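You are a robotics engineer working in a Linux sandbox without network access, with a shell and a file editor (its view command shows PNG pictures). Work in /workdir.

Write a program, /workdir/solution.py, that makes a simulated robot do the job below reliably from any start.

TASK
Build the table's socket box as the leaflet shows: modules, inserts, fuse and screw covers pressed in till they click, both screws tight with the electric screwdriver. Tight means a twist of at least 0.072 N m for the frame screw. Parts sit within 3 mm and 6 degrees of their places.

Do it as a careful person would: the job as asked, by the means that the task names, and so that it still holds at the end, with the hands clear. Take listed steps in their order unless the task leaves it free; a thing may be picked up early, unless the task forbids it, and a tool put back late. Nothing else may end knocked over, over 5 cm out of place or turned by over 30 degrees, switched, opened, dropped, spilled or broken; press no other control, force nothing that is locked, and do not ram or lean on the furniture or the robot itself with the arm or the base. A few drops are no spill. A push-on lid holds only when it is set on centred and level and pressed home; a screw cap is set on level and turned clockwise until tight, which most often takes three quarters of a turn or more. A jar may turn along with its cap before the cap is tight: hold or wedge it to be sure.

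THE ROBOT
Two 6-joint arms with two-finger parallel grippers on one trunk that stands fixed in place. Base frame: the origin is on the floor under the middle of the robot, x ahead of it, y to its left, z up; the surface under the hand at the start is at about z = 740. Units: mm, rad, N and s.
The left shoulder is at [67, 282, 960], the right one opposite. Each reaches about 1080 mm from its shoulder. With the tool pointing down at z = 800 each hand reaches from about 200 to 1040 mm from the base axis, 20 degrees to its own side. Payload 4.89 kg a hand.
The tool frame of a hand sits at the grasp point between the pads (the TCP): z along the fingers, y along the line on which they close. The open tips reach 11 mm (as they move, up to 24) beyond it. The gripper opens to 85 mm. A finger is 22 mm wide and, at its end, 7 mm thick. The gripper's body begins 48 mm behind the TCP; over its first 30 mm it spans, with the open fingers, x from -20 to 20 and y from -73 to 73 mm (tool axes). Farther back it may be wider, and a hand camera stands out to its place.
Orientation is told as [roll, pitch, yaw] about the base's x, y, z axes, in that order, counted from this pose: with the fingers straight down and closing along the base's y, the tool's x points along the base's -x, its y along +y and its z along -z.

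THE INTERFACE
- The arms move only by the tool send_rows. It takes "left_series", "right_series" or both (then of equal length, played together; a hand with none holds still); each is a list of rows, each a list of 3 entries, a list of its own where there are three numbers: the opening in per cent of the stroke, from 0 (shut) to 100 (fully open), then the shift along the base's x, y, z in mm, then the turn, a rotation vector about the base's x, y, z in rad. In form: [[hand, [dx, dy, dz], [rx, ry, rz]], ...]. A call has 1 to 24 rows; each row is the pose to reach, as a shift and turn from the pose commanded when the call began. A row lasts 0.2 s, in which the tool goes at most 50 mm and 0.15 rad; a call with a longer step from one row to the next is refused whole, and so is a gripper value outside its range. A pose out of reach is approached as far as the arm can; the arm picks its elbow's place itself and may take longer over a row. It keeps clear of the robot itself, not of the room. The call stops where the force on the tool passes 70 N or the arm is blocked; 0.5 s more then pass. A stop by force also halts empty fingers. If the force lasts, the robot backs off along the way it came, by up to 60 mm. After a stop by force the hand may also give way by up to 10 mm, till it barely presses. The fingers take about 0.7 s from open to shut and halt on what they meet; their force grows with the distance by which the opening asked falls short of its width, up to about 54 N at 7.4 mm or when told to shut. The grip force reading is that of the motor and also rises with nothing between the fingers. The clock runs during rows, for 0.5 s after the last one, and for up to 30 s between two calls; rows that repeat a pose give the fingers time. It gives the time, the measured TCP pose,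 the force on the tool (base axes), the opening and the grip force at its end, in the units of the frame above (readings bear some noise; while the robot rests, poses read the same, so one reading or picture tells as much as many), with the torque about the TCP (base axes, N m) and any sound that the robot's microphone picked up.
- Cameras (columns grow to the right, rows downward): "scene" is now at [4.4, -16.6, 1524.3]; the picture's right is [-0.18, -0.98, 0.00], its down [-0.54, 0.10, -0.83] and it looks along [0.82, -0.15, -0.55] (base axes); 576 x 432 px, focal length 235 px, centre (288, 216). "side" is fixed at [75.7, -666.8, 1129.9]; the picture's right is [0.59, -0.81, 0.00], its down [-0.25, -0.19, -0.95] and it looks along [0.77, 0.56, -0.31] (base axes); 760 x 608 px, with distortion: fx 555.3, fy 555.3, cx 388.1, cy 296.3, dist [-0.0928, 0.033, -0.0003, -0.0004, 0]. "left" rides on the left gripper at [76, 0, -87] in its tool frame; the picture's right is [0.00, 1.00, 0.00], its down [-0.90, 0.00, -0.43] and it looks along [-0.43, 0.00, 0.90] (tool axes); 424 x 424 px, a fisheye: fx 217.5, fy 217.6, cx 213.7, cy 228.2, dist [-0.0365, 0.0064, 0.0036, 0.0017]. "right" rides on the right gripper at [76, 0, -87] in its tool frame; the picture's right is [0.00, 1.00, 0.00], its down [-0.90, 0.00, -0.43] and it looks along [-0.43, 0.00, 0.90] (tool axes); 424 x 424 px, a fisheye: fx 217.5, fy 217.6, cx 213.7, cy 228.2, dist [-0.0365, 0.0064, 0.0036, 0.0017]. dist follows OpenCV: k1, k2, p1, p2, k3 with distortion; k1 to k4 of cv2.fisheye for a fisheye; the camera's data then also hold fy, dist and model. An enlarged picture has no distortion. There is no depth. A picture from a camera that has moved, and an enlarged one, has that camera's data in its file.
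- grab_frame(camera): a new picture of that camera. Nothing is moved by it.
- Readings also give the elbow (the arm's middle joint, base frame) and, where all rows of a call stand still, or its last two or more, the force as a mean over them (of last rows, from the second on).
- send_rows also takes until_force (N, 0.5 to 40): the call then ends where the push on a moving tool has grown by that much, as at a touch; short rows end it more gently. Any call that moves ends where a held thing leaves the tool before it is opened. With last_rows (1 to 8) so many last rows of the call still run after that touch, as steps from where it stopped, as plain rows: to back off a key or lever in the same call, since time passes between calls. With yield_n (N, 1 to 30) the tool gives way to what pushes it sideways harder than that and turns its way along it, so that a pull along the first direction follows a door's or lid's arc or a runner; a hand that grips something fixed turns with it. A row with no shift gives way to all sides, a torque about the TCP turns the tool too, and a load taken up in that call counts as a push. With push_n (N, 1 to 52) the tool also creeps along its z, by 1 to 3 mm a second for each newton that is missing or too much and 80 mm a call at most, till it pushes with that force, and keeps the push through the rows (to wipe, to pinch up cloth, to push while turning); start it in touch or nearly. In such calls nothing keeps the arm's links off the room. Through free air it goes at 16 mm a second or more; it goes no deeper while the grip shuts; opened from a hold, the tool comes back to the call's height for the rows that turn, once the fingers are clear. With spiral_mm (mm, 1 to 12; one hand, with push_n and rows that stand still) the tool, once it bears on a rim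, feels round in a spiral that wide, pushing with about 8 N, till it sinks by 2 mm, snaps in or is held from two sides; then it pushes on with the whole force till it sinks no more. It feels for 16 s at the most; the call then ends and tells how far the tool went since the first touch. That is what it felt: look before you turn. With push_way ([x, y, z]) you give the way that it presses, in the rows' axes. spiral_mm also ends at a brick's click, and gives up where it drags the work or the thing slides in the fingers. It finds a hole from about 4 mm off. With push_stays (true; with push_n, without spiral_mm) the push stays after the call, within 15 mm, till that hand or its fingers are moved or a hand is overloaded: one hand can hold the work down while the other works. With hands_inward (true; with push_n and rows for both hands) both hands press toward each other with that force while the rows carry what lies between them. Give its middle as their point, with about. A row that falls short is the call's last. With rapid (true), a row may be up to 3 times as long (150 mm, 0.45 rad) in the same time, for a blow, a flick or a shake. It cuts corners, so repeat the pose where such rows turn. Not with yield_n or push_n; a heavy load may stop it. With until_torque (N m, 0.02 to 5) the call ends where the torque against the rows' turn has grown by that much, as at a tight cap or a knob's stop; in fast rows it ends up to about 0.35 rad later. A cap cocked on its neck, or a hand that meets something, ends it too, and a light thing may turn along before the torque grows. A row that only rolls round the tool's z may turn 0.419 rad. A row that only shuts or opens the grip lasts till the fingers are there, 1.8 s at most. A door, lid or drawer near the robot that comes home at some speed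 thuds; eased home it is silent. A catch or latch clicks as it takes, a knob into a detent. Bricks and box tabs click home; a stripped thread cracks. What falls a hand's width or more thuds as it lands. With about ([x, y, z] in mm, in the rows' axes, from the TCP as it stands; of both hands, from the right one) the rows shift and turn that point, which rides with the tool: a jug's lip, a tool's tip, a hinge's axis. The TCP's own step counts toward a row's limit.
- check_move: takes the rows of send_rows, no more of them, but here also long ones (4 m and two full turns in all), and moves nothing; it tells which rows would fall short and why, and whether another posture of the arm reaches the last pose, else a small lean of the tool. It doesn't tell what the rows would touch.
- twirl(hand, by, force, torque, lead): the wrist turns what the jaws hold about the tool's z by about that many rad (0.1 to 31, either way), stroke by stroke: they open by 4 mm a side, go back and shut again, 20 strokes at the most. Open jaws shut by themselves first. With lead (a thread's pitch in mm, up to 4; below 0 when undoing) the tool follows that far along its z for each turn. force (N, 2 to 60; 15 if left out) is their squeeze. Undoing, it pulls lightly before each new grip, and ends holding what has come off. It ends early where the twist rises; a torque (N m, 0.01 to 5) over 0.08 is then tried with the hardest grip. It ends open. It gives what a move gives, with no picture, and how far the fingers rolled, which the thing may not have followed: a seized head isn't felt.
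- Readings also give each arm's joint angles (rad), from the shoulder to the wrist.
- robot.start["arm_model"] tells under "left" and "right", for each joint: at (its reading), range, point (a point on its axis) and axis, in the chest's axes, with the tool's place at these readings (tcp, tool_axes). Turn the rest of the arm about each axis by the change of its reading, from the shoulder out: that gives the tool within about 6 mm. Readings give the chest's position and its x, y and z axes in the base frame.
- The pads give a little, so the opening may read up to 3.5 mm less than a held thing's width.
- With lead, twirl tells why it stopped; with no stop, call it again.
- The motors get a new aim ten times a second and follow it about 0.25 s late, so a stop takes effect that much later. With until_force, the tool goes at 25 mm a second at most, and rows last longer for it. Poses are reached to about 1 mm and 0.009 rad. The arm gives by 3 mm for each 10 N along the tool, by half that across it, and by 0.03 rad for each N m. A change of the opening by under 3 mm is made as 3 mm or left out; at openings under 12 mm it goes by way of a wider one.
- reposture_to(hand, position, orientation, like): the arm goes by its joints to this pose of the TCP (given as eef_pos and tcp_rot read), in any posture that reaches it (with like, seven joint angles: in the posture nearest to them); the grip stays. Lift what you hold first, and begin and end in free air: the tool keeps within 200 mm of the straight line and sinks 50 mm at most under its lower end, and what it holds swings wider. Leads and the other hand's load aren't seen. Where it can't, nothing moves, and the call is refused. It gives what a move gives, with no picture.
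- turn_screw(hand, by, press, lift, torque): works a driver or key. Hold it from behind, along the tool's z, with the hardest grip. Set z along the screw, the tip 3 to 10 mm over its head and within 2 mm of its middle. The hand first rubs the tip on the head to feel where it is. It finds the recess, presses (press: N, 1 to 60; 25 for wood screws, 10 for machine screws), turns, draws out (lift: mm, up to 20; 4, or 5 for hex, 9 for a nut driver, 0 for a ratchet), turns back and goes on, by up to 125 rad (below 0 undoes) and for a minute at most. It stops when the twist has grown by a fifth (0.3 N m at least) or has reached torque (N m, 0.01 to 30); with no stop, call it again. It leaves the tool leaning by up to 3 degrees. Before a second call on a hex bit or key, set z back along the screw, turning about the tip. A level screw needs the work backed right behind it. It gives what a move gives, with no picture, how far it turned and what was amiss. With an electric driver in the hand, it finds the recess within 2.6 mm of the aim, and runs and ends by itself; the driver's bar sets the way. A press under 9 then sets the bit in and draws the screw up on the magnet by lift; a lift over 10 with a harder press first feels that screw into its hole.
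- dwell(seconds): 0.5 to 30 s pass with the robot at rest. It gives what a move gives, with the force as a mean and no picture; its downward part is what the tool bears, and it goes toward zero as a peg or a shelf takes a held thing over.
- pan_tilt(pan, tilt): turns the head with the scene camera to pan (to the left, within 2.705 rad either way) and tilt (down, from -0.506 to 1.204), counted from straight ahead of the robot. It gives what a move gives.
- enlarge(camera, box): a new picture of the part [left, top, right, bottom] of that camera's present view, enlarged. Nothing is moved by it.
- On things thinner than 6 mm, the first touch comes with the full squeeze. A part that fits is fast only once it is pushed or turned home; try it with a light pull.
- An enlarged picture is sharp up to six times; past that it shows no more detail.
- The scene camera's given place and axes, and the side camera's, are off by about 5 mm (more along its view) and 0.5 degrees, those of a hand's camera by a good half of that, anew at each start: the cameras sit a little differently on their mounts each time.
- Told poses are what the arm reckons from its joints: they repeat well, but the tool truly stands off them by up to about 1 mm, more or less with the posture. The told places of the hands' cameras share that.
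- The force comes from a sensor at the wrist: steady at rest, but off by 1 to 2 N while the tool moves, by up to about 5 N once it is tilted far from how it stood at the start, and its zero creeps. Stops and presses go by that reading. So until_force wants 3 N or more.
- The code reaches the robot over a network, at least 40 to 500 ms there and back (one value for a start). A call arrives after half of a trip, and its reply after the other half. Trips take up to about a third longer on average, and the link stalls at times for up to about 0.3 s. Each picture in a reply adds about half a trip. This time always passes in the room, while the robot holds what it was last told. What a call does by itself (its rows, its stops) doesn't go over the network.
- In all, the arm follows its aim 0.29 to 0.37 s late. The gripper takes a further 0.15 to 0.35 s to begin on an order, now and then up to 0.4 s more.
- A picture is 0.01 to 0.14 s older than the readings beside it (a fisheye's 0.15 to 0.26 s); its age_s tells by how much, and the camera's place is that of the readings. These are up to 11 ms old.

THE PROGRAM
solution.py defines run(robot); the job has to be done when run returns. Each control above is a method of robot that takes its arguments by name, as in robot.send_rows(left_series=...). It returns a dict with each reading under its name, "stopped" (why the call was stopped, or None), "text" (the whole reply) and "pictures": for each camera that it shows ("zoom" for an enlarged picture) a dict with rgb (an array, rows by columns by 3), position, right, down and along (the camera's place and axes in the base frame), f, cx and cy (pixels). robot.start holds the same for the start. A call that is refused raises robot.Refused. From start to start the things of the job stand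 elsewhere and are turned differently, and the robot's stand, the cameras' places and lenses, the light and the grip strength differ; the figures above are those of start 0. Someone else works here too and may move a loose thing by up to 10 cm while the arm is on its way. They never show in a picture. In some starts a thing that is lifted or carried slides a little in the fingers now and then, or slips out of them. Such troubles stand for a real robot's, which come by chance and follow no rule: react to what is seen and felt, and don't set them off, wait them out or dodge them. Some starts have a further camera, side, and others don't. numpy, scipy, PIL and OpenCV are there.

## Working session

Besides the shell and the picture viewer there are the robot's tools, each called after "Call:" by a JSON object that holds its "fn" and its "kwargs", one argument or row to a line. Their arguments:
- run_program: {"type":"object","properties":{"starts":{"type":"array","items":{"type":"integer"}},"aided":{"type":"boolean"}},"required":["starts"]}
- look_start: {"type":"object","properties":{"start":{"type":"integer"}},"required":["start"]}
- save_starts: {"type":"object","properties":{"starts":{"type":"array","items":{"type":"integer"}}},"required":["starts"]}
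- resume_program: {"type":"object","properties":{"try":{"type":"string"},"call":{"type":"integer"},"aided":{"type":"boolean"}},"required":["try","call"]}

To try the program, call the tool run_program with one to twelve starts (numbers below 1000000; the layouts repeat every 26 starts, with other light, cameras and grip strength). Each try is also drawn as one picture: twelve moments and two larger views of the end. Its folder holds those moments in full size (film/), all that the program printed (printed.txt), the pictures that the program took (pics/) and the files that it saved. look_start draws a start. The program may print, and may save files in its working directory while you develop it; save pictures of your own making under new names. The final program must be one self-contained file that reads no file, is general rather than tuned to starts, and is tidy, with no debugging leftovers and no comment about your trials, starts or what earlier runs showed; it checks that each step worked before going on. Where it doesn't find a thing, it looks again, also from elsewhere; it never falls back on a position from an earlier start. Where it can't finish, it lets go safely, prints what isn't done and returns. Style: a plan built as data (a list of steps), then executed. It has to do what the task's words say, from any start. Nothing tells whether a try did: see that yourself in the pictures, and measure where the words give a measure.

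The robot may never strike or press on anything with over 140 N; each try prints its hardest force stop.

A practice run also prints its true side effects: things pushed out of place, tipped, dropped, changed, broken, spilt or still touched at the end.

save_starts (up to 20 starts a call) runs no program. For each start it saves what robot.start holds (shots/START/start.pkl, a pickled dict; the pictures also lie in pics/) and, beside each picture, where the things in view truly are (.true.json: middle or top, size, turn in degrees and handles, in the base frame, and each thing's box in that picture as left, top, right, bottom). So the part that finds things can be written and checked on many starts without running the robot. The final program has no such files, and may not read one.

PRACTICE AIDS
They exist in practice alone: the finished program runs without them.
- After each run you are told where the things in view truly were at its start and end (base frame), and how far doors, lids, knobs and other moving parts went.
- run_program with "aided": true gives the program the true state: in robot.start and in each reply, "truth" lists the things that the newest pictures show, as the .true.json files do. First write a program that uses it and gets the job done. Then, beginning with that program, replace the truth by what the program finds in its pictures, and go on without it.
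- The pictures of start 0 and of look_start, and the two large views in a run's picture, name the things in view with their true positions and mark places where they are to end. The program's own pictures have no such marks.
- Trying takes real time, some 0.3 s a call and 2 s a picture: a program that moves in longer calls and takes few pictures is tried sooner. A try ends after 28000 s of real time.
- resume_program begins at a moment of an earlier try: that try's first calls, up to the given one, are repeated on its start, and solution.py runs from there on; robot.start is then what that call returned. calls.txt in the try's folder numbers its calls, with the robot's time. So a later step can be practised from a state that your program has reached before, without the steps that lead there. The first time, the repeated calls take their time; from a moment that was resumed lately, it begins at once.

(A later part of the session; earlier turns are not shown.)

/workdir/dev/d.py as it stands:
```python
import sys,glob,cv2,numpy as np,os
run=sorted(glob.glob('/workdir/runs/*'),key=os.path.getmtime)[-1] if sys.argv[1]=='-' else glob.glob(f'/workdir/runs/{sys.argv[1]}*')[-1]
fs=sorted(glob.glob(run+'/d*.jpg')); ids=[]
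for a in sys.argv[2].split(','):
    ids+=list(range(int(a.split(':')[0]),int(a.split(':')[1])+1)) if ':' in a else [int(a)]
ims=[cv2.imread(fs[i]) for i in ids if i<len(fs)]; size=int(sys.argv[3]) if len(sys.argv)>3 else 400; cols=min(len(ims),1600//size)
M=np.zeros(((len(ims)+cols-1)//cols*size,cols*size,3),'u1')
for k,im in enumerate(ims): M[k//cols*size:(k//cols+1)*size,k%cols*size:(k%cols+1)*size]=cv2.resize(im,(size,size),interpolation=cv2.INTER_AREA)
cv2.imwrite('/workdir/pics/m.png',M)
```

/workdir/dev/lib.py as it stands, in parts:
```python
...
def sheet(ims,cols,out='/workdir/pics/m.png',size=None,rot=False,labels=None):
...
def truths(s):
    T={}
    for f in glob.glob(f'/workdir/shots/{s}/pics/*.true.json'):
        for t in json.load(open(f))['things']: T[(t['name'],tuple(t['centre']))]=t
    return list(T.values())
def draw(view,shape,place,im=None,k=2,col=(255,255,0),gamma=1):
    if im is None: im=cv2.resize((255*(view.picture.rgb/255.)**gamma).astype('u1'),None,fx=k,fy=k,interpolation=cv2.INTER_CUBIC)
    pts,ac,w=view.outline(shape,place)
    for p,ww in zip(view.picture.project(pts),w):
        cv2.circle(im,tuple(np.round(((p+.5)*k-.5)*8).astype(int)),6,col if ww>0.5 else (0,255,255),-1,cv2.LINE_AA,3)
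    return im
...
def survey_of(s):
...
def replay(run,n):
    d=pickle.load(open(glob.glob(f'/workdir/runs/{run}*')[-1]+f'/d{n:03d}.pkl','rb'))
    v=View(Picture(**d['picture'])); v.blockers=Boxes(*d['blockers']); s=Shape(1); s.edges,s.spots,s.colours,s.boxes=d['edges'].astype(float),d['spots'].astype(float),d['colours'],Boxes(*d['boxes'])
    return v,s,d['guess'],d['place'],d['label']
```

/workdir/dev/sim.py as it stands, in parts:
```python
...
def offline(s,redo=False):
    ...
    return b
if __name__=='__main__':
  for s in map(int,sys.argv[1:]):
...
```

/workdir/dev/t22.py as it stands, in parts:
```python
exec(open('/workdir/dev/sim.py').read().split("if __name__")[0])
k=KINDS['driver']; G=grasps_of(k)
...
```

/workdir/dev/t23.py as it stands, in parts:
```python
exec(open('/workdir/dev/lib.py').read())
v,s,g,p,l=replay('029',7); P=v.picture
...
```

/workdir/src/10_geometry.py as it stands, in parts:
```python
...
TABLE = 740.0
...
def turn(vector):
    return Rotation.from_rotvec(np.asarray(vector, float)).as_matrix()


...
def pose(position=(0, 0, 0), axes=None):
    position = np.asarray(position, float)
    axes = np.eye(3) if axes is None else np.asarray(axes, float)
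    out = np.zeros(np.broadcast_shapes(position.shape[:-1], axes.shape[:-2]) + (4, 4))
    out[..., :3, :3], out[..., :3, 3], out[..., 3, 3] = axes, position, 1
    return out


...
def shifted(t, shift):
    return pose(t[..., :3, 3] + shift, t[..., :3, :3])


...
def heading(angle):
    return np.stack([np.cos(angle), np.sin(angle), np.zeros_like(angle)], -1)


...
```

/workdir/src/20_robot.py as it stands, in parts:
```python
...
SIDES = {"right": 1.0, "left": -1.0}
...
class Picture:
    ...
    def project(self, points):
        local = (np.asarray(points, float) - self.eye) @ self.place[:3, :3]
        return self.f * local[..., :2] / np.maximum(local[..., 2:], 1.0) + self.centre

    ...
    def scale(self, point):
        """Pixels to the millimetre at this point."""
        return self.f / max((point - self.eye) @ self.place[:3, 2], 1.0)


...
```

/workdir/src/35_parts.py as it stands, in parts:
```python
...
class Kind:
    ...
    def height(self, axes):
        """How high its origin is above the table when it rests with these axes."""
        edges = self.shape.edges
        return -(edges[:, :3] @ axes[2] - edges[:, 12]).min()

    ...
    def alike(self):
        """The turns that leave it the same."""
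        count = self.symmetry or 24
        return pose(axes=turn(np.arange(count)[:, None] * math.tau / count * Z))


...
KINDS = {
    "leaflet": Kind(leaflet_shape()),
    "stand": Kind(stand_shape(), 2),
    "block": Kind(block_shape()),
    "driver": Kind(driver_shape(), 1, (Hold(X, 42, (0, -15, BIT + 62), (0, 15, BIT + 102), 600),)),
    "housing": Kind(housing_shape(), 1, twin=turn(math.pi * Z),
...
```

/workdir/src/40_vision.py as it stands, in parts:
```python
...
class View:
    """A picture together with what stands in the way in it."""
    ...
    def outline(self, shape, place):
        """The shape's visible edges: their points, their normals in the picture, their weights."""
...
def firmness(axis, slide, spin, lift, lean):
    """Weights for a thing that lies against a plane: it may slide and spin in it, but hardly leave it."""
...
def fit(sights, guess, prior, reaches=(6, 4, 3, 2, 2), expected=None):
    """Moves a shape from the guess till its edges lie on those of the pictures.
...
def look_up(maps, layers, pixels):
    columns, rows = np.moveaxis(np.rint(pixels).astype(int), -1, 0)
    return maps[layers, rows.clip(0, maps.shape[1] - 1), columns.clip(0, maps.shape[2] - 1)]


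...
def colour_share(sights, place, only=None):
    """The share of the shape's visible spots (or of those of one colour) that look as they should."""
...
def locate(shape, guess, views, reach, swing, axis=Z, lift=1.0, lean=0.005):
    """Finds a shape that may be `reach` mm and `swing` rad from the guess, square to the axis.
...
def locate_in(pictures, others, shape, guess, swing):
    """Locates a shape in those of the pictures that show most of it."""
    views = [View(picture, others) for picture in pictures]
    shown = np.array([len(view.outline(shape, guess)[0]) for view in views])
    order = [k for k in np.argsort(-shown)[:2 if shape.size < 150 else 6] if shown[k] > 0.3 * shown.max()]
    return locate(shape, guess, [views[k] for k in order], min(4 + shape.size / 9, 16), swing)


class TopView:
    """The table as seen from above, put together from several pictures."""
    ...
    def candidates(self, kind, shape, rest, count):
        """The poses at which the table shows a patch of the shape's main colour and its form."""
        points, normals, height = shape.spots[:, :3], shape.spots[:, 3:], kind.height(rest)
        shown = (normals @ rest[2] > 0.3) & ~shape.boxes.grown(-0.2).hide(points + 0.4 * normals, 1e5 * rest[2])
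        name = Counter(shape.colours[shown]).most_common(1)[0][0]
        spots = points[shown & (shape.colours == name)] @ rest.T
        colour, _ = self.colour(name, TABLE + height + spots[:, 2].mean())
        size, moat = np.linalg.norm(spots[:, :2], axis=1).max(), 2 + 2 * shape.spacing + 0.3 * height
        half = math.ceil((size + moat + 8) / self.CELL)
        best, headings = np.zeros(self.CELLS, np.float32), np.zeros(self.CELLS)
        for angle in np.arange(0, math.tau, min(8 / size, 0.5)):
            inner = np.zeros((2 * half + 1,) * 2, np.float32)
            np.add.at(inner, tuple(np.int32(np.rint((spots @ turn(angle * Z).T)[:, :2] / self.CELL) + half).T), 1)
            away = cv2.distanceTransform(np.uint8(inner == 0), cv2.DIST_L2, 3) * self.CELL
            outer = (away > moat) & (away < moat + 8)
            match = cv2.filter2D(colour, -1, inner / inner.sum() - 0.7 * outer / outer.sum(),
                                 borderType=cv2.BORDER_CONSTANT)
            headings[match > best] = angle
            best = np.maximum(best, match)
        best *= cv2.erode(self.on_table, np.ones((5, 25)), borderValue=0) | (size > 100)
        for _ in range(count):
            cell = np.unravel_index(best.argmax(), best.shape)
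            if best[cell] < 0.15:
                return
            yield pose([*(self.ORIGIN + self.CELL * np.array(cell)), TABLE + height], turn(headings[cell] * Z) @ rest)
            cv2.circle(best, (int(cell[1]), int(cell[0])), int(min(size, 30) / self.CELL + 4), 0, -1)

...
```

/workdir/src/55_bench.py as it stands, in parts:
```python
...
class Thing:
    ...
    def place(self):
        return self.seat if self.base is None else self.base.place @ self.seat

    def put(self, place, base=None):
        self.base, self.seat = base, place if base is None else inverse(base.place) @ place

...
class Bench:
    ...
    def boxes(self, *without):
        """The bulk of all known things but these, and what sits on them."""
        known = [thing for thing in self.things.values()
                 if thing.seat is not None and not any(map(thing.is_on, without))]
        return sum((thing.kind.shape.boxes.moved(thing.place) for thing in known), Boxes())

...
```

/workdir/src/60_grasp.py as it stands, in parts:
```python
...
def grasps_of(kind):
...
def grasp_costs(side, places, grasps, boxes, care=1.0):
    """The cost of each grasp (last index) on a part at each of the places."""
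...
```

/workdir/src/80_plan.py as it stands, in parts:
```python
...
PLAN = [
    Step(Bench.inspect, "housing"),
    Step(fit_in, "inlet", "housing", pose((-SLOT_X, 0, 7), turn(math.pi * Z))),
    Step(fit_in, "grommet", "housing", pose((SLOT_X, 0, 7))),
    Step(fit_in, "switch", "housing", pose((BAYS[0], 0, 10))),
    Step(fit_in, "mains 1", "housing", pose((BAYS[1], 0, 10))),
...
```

View /workdir/pics/m.png

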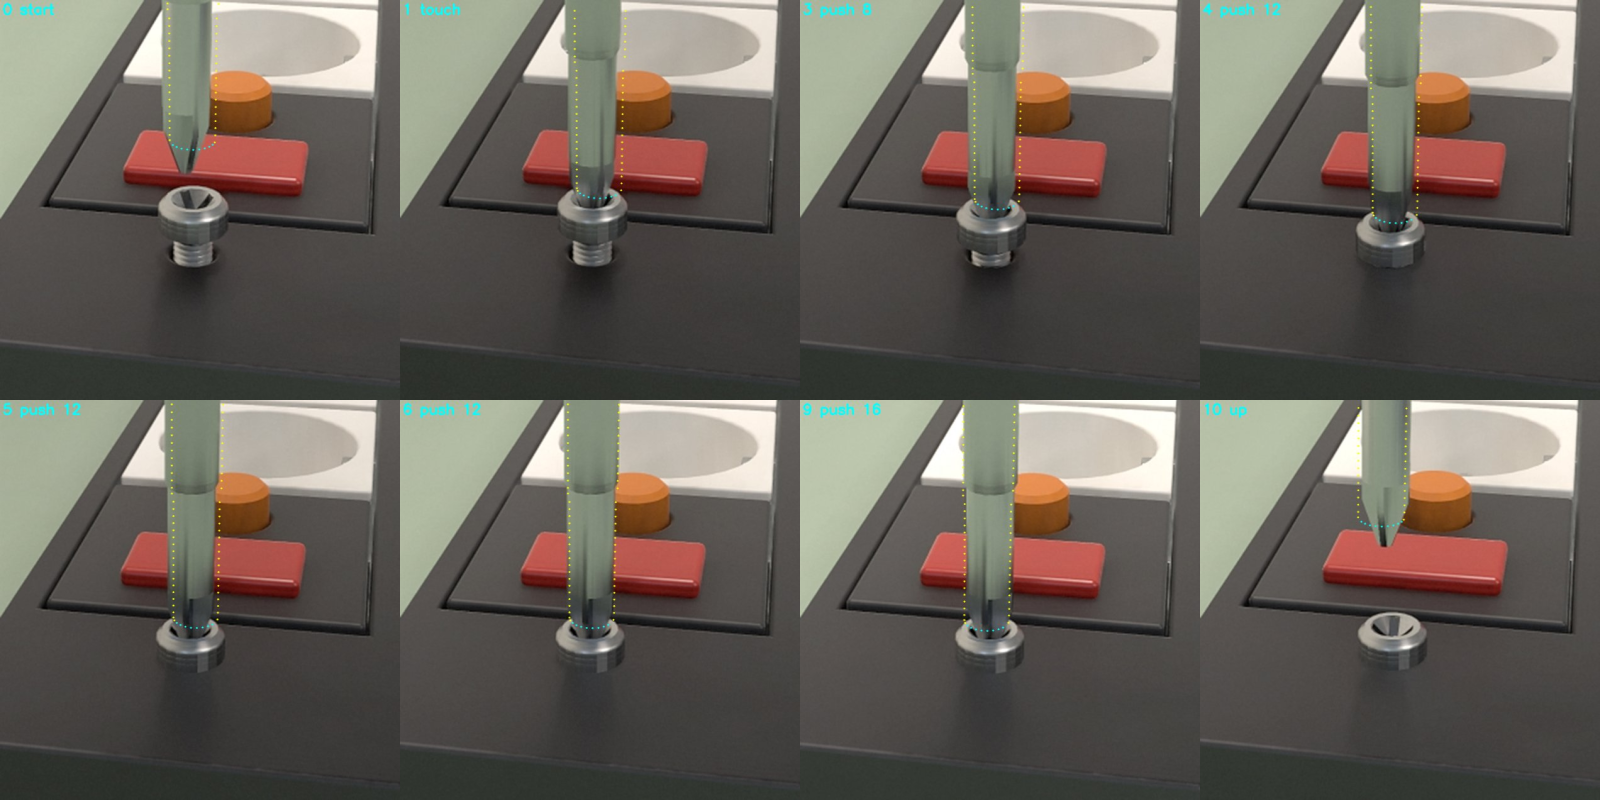

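```bash
cd /workdir && cat > dev/t24.py <<'EOF'
exec(open('/workdir/dev/sim.py').read().split("if __name__")[0])
b=offline(6)
for st in PLAN[1:16]: b[st.thing].base,b[st.thing].seat=b[st.base],st.seat
t=b['screw 2']; k=t.kind; G=grasps_of(k)
print(len(G.costs),Counter(G.widths))
ang=np.degrees(np.arctan2(G.tools[:,0,2],-G.tools[:,2,2])).round()
print(sorted(set(zip(G.widths,ang))))
for sx in (-155,155):
  goal=shifted(b['frame'].place@pose((sx,0,-0.3)),(k.sink-k.guided)*Z)
  for side in SIDES:
    c=grasp_costs(side,goal@k.alike(),G,b.boxes(t),2).min(0)
    print(sx,side,goal[:3,3],sorted(set(zip(G.widths[np.isfinite(c)],ang[np.isfinite(c)]))))
t.put(pose((734,-300,TABLE+k.height(k.rests[0])),k.rests[0])); print(t.place[2,3])
for yaw in range(0,360,60):
    c=grasp_costs('right',pose(t.place[:3,3],turn(math.radians(yaw)*Z)@k.rests[0])@k.alike(),G,b.boxes(t)).min(0)
    print(yaw,sorted(set(zip(G.widths[np.isfinite(c)].tolist(),ang[np.isfinite(c)].tolist()))))
EOF
python3 dev/t24.py | sed 's/np.float64//g' | cut -c1-900; python3 dev/d.py 025 18:33 260
```

```text
1440 Counter({(9.0): 720, (19.5): 720})
[((9.0), (-180.0)), ((9.0), (-165.0)), ((9.0), (-150.0)), ((9.0), (-135.0)), ((9.0), (-120.0)), ((9.0), (-105.0)), ((9.0), (-90.0)), ((9.0), (-75.0)), ((9.0), (-60.0)), ((9.0), (-45.0)), ((9.0), (-30.0)), ((9.0), (-15.0)), ((9.0), (0.0)), ((9.0), (15.0)), ((9.0), (30.0)), ((9.0), (45.0)), ((9.0), (60.0)), ((9.0), (75.0)), ((9.0), (90.0)), ((9.0), (105.0)), ((9.0), (120.0)), ((9.0), (135.0)), ((9.0), (150.0)), ((9.0), (165.0)), ((19.5), (-100.0)), ((19.5), (-99.0)), ((19.5), (81.0)), ((19.5), (92.0))]
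-155 right [804.67 212.96 796.36] [((9.0), (-60.0)), ((9.0), (-45.0)), ((9.0), (-30.0)), ((9.0), (-15.0)), ((9.0), (15.0)), ((9.0), (30.0)), ((9.0), (45.0)), ((9.0), (60.0))]
-155 left [804.67 212.96 796.36] [((9.0), (-60.0)), ((9.0), (-45.0)), ((9.0), (-30.0)), ((9.0), (-15.0)), ((9.0), (0.0)), ((9.0), (15.0)), ((9.0), (30.0)), ((9.0), (45.0)), ((9.0), (60.0))]
155 right [785.41 -96.44 796.48] [((9.0), (-60.0)), ((9.0), (-45.0)), ((9.0), (-30.0)), ((9.0), (-15.0)), ((9.0), (0.0)), ((9.0), (15.0)), ((9.0), (30.0)), ((9.0), (45.0)), ((9.0), (60.0))]
155 left [785.41 -96.44 796.48] [((9.0), (-60.0)), ((9.0), (-45.0)), ((9.0), (-30.0)), ((9.0), (-15.0)), ((9.0), (0.0)), ((9.0), (15.0)), ((9.0), (30.0)), ((9.0), (45.0)), ((9.0), (60.0))]
743.7580826571746
0 [(9.0, -120.0), (9.0, -105.0), (9.0, -90.0), (9.0, -75.0), (9.0, -60.0), (9.0, 60.0), (9.0, 75.0), (9.0, 90.0), (9.0, 105.0), (9.0, 120.0), (19.5, -100.0), (19.5, 81.0), (19.5, 92.0)]
60 [(9.0, -135.0), (9.0, -120.0), (9.0, -105.0), (9.0, -90.0), (9.0, -75.0), (9.0, -60.0), (9.0, -45.0), (9.0, -30.0), (9.0, 30.0), (9.0, 45.0), (9.0, 60.0), (9.0, 75.0), (9.0, 90.0), (9.0, 105.0), (9.0, 120.0), (9.0, 135.0), (19.5, -100.0), (19.5, 81.0), (19.5, 92.0)]
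120 [(9.0, -135.0), (9.0, -120.0), (9.0, -105.0), (9.0, -90.0), (9.0, -75.0), (9.0, -60.0), (9.0, -45.0), (9.0, -30.0), (9.0, 30.0), (9.0, 45.0), (9.0, 60.0), (9.0, 75.0), (9.0, 90.0), (9.0, 105.0), (9.0, 120.0), (9.0, 135.0), (19.5, -100.0), (19.5, 81.0), (19.5, 92.0)]
180 [(9.0, -105.0), (9.0, -90.0), (9.0, -75.0), (9.0, -60.0), (9.0, -45.0), (9.0, 45.0), (9.0, 60.0), (9.0, 75.0), (9.0, 90.0), (9.0, 105.0), (19.5, -100.0), (19.5, 81.0), (19.5, 92.0)]
240 [(9.0, -135.0), (9.0, -120.0), (9.0, -105.0), (9.0, -90.0), (9.0, -75.0), (9.0, -60.0), (9.0, -45.0), (9.0, -30.0), (9.0, 30.0), (9.0, 45.0), (9.0, 60.0), (9.0, 75.0), (9.0, 90.0), (9.0, 105.0), (9.0, 120.0), (9.0, 135.0), (19.5, -100.0), (19.5, 81.0), (19.5, 92.0)]
300 [(9.0, -135.0), (9.0, -120.0), (9.0, -105.0), (9.0, -90.0), (9.0, -75.0), (9.0, -60.0), (9.0, -45.0), (9.0, -30.0), (9.0, 30.0), (9.0, 45.0), (9.0, 60.0), (9.0, 75.0), (9.0, 90.0), (9.0, 105.0), (9.0, 120.0), (9.0, 135.0), (19.5, -100.0), (19.5, 81.0), (19.5, 92.0)]
```

View /workdir/pics/m.png

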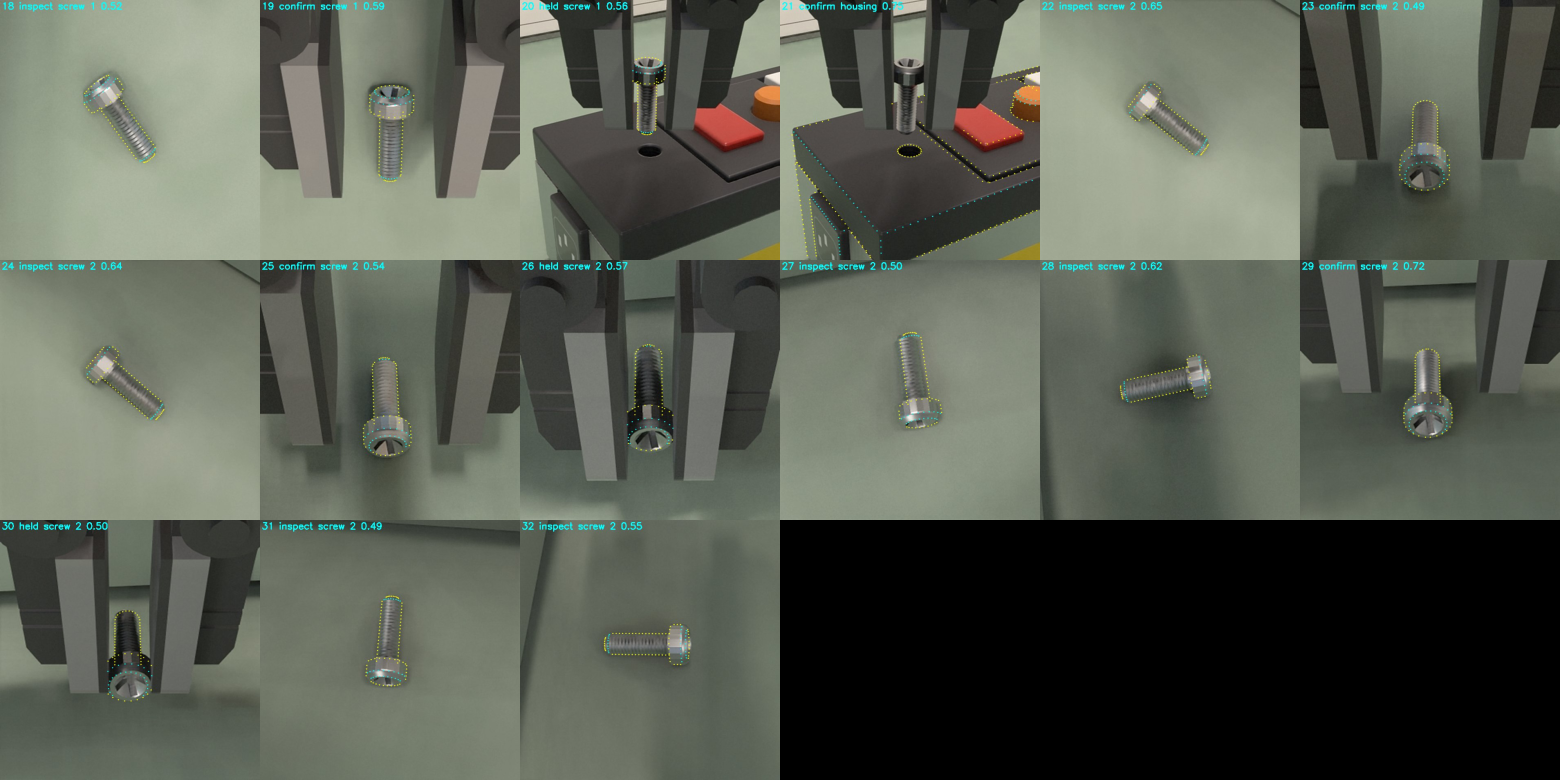

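```bash
cd /workdir && cat > dev/t25.py <<'EOF'
exec(open('/workdir/dev/lib.py').read())
ims=[]
k=KINDS['screw']
for n in (18,22,28,32,25,19):
    v,s,g,p,l=replay('025',n); s=k.shape
    eye=v.picture.eye; z=TABLE+k.height(k.rests[0]); q=eye+(p[:3,3]-eye)*(z-eye[2])/(p[2,3]-eye[2]); g=pose(q,p[:3,:3])
    p,sc=locate(s,g,[v],2,0.1,lift=0.2); print(n,round(sc,2),fit([(v,s)],p,firmness(Z,1,.1,.1,.005))[1],colour_share([(v,s)],p))
    im=draw(v,s,p,k=4,gamma=0.8); c=((v.picture.project(p[:3,3])+.5)*4).astype(int); h=int(13*4*v.picture.scale(p[:3,3]))
    ims.append(im[max(c[1]-h,0):c[1]+h,max(c[0]-h,0):c[0]+h])
sheet(ims,3,size=520,rot=True)
EOF
python3 dev/t25.py; cat dev/t9.py
```

```text
18 0.52 0.412370574383922 0.637346782468404
22 0.64 0.6390974747395065 0.7022141123762226
28 0.58 0.5159044137914659 0.671849391631131
32 0.54 0.4461823309145838 0.6433787716245188
25 0.55 0.6565990374424693 0.4554836558097083
19 0.59 0.6495290977126392 0.5418175388784969
__name__='x'
exec(open('/workdir/dev/sim.py').read())
for s in [int(a) for a in sys.argv[1:]]:
    t0=time.time(); b=offline(s,True); T=[true_pose(t) for t in truths(s)]; out=[]
    for n,t in b.things.items():
        if t.seat is None: out.append(n+' NONE'); continue
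        e=[np.linalg.norm((t.place-Q)[:2,3]) for m,Q in T if m==n.rstrip(' 12')]
        if e and min(e)>2.5 and (n[:3] not in('scr','cov') or min(e)<20): out.append(f'{n} {min(e):.0f}')
    print(s,round(time.time()-t0),out,flush=True)
```

View /workdir/pics/m.png

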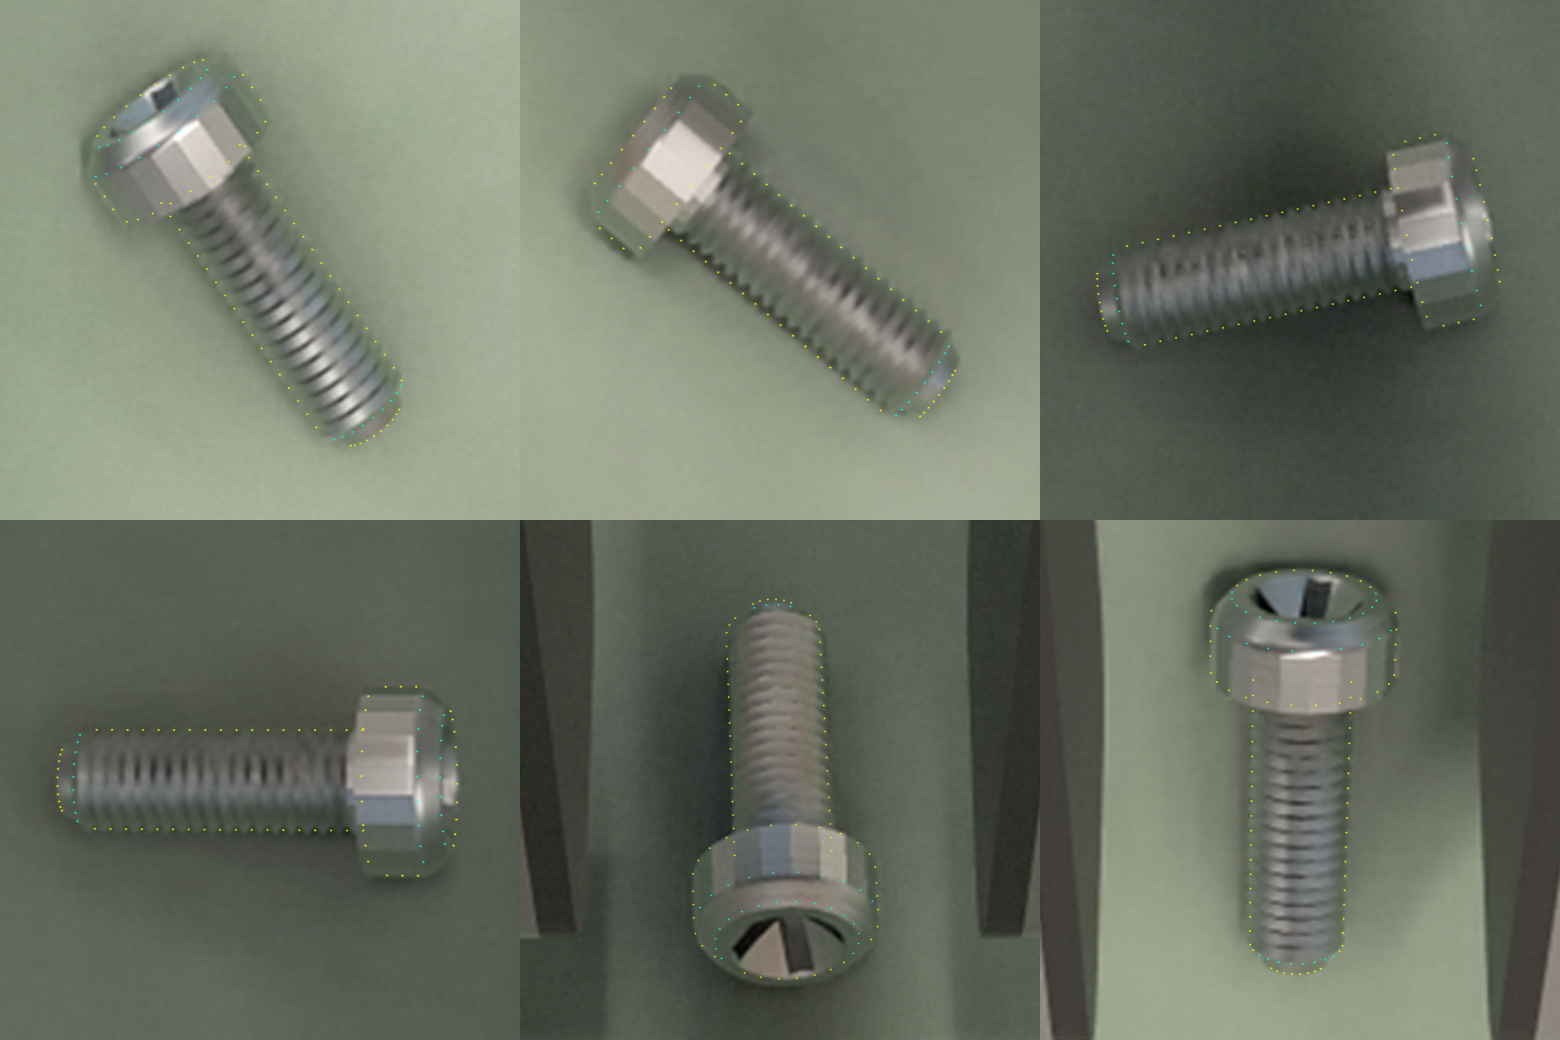

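```bash
cd /workdir && cat > dev/t26.py <<'EOF'
exec(open('/workdir/dev/sim.py').read().split("if __name__")[0])
ims=[];L=[]
for s in (0,1,3,6,9,10,14,15,16,17):
    b=offline(s); S=survey_of(s); k=KINDS['screw']; known=b.boxes(b['screw 1'],b['screw 2']); top=TopView(S,known)
    c=list(top.candidates(k,k.shape,k.rests[0],7)); 
    for i in range(7):
        if i>=len(c): ims.append(np.zeros((150,150,3),'u1')); L.append(''); continue
        p,sc=locate_in(S,known,k.shape,c[i],math.pi)
        P=max(S,key=lambda P:len(View(P,known).outline(k.shape,p)[0])+P.scale(p[:3,3])); q=P.project(p[:3,3])
        ims.append(cv2.resize(cv2.getRectSubPix(P.rgb,(44,44),tuple(map(float,q))),(150,150),interpolation=cv2.INTER_CUBIC)); L.append(f'{s} {p[0,3]:.0f},{p[1,3]:.0f} {sc:.2f}')
sheet(ims,14,labels=L,size=130)
EOF
time python3 dev/t26.py
```

```text
real	0m30.657s
user	0m29.734s
sys	0m0.443s
```

View /workdir/pics/m.png

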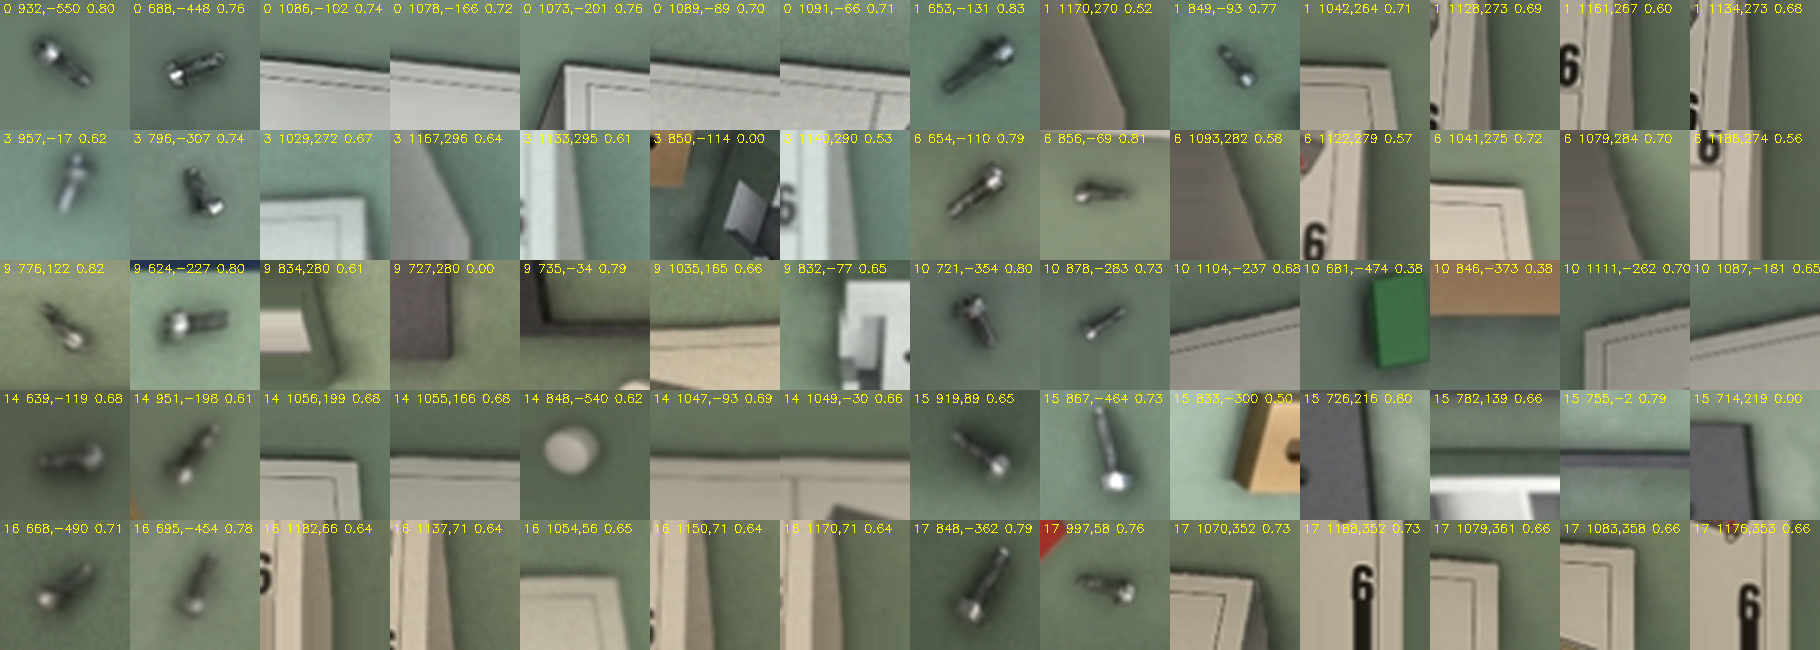

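Call:
{"fn": "save_starts", "kwargs": {
  "starts": [20,21,22,23,24,25]
}}

```text
shots/20: start.pkl, pics/000_scene.true.json, pics/000_right.true.json, pics/000_left.true.json, pics/000_side.true.json
shots/21: start.pkl, pics/000_scene.true.json, pics/000_right.true.json, pics/000_left.true.json, pics/000_side.true.json
shots/22: start.pkl, pics/000_scene.true.json, pics/000_right.true.json, pics/000_left.true.json, pics/000_side.true.json
shots/23: start.pkl, pics/000_scene.true.json, pics/000_right.true.json, pics/000_left.true.json, pics/000_side.true.json
shots/24: start.pkl, pics/000_scene.true.json, pics/000_right.true.json, pics/000_left.true.json, pics/000_side.true.json
shots/25: start.pkl, pics/000_scene.true.json, pics/000_right.true.json, pics/000_left.true.json, pics/000_side.true.json
```

```bash
cd /workdir && cat > dev/t27.py <<'EOF'
exec(open('/workdir/dev/lib.py').read())
for s in range(26):
    T=truths(s); g=lambda w:[t for t in T if w in t['name']]
    H=g('housing')[0]; c=np.array(H['centre'][:2]); a=math.radians(H['yaw']); u=np.array([math.cos(a),math.sin(a)])
    d=lambda p:min(np.hypot(p[0]-60,abs(p[1])-420),1e9)
    far=max(d(c+x*u) for x in np.linspace(-173,173,30))
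    print(s,c,H['yaw'],'far',round(far),'carriers',[round(d(t['centre'])) for t in g('carrier') if 'jack' in t['name']],'farthest',sorted([(round(d(t['centre'])),t['name'].split()[0]) for t in T])[-2:],len(T))
EOF
python3 dev/t27.py; timeout 550 python3 dev/sim.py 0
```

```text
0 [987. -77.] -95.0 far 1024 carriers [832, 852] farthest [(934, 'mains'), (988, 'socket')] 16
1 [838. 114.] -73.0 far 914 carriers [803, 707] farthest [(937, 'charger'), (1002, 'blue')] 16
2 [809. -59.] -87.0 far 854 carriers [763, 976] farthest [(973, 'mains'), (976, 'beige')] 16
3 [865.  67.] 86.0 far 903 carriers [898, 983] farthest [(984, 'frame'), (1005, 'cable')] 16
4 [831. -35.] -89.0 far 875 carriers [825, 926] farthest [(931, 'switch'), (1024, 'cable')] 16
5 [811. -48.] -96.0 far 863 carriers [661, 928] farthest [(928, 'beige'), (956, 'mains')] 16
6 [796.  59.] -94.0 far 841 carriers [705, 691] farthest [(935, 'power'), (945, 'green')] 16
7 [797. -79.] -88.0 far 845 carriers [674, 692] farthest [(885, 'green'), (933, 'charger')] 16
8 [782.  17.] 78.0 far 832 carriers [872, 704] farthest [(885, 'blue'), (947, 'fuse')] 16
9 [830. 100.] -90.0 far 876 carriers [612, 610] farthest [(953, 'charger'), (974, 'mains')] 16
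10 [868. -61.] -107.0 far 927 carriers [633, 804] farthest [(827, 'charger'), (884, 'socket')] 16
11 [831.  51.] -92.0 far 875 carriers [680, 793] farthest [(966, 'mains'), (1024, 'power')] 16
12 [838.  79.] -88.0 far 886 carriers [591, 844] farthest [(935, 'charger'), (939, 'cable')] 16
13 [836.   3.] -92.0 far 881 carriers [698, 927] farthest [(977, 'fuse'), (977, 'mains')] 16
14 [815. -22.] 91.0 far 862 carriers [808, 707] farthest [(928, 'switch'), (952, 'purple')] 16
15 [812.  65.] 91.0 far 862 carriers [672, 697] farthest [(918, 'purple'), (966, 'yellow')] 16
16 [ 843. -102.] -86.0 far 882 carriers [718, 828] farthest [(934, 'mains'), (1002, 'mains')] 16
17 [830. 100.] -90.0 far 876 carriers [859, 890] farthest [(994, 'cable'), (1005, 'frame')] 16
18 [831.  27.] -89.0 far 877 carriers [610, 946] farthest [(943, 'charger'), (946, 'beige')] 16
19 [796.  80.] -90.0 far 846 carriers [668, 959] farthest [(953, 'power'), (959, 'beige')] 16
20 [791.  -4.] 91.0 far 842 carriers [873, 898] farthest [(898, 'beige'), (916, 'mains')] 16
21 [830. 100.] -90.0 far 876 carriers [839, 617] farthest [(872, 'mains'), (930, 'cable')] 16
22 [880.  50.] -90.0 far 920 carriers [709, 1021] farthest [(966, 'fuse'), (1021, 'beige')] 16
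23 [805. 134.] -82.0 far 871 carriers [584, 637] farthest [(920, 'yellow'), (987, 'fuse')] 16
24 [826.  80.] -88.0 far 875 carriers [857, 885] farthest [(906, 'mains'), (959, 'cable')] 16
25 [884. -76.] -93.0 far 928 carriers [658, 967] farthest [(923, 'switch'), (967, 'beige')] 16
0 26 inle: r w17 0>0 c3.1, l w17 -30>-30 c1.7 | grom: r w17 -15>-15 c0.5 | swit: l w45 -30>-30 c1.4 | main: l w45 30>30 c1.5 | main: r w45 30>30 c1.3 | char: r w45 45>45 c1.5 | grey: l w45 0>0 c2.2, r w45 15>15 c0.7 | beig: r w45 -15>-15 c0.6 | fuse: NONE | blue: r w17 -30>60 c2.9 | yell: r w17 -30>60 c3.2, r w15 15>15 c0.6 | purp: r w17 -30>60 c2.7 | gree: r w17 -30>60 c2.7 | fram: NONE | scre: r w9 -21>60 c2.7 | scre: r w9 6>6 c4.4, r w9 51>-30 c2.0 | cove: l w15 30>30 c1.6 | cove: r w15 15>15 c0.9
```

```bash
cd /workdir && cat > dev/t26.py <<'EOF'
exec(open('/workdir/dev/sim.py').read().split("if __name__")[0])
import inspect as I
src=open('/workdir/src/40_vision.py').read().replace("turn(headings[cell] * Z) @ rest)\n","turn(headings[cell] * Z) @ rest), best[cell]\n")
exec(src)
for s in (0,1,3,6,9,10,14,15,16,17):
    b=offline(s); S=survey_of(s); k=KINDS['screw']; known=b.boxes(b['screw 1'],b['screw 2']); top=TopView(S,known); out=[]
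    for g,m in top.candidates(k,k.shape,k.rests[0],5):
        p,sc=locate_in(S,known,k.shape,g,math.pi)
        ring=p[:2,3]+16*heading(np.arange(24)*math.tau/24)[:,:2]
        r=look_up(top.bare[None],0,((ring-top.ORIGIN)/2)[:,::-1]).mean()
        out.append(f'{m:.2f}/{sc:.2f}/{r:.2f}')
    print(s,*out)
EOF
python3 dev/t26.py
```

```text
0 0.93/0.80/1.00 0.92/0.76/1.00 0.72/0.74/0.50 0.71/0.72/0.50 0.69/0.76/0.58
1 0.90/0.83/1.00 0.88/0.52/0.50 0.88/0.77/1.00 0.82/0.71/0.62 0.80/0.69/0.54
3 0.93/0.62/1.00 0.87/0.74/1.00 0.84/0.67/0.58 0.76/0.64/0.54 0.64/0.61/0.54
6 0.91/0.79/1.00 0.88/0.81/1.00 0.81/0.58/0.50 0.80/0.57/0.50 0.77/0.72/0.58
9 0.87/0.82/1.00 0.81/0.80/0.79 0.59/0.61/0.46 0.59/0.00/0.54 0.58/0.79/0.75
10 0.88/0.80/1.00 0.86/0.73/1.00 0.54/0.68/0.46 0.54/0.38/0.58 0.53/0.38/0.54
14 0.93/0.68/1.00 0.85/0.61/1.00 0.59/0.68/0.58 0.55/0.68/0.54 0.54/0.62/1.00
15 0.93/0.65/1.00 0.86/0.73/1.00 0.62/0.50/0.62 0.56/0.80/0.42 0.54/0.66/0.46
16 0.88/0.71/1.00 0.85/0.78/1.00 0.85/0.64/0.46 0.81/0.64/0.54 0.79/0.65/0.58
17 0.90/0.79/1.00 0.87/0.76/1.00 0.78/0.73/0.58 0.70/0.73/0.38 0.68/0.66/0.58
```

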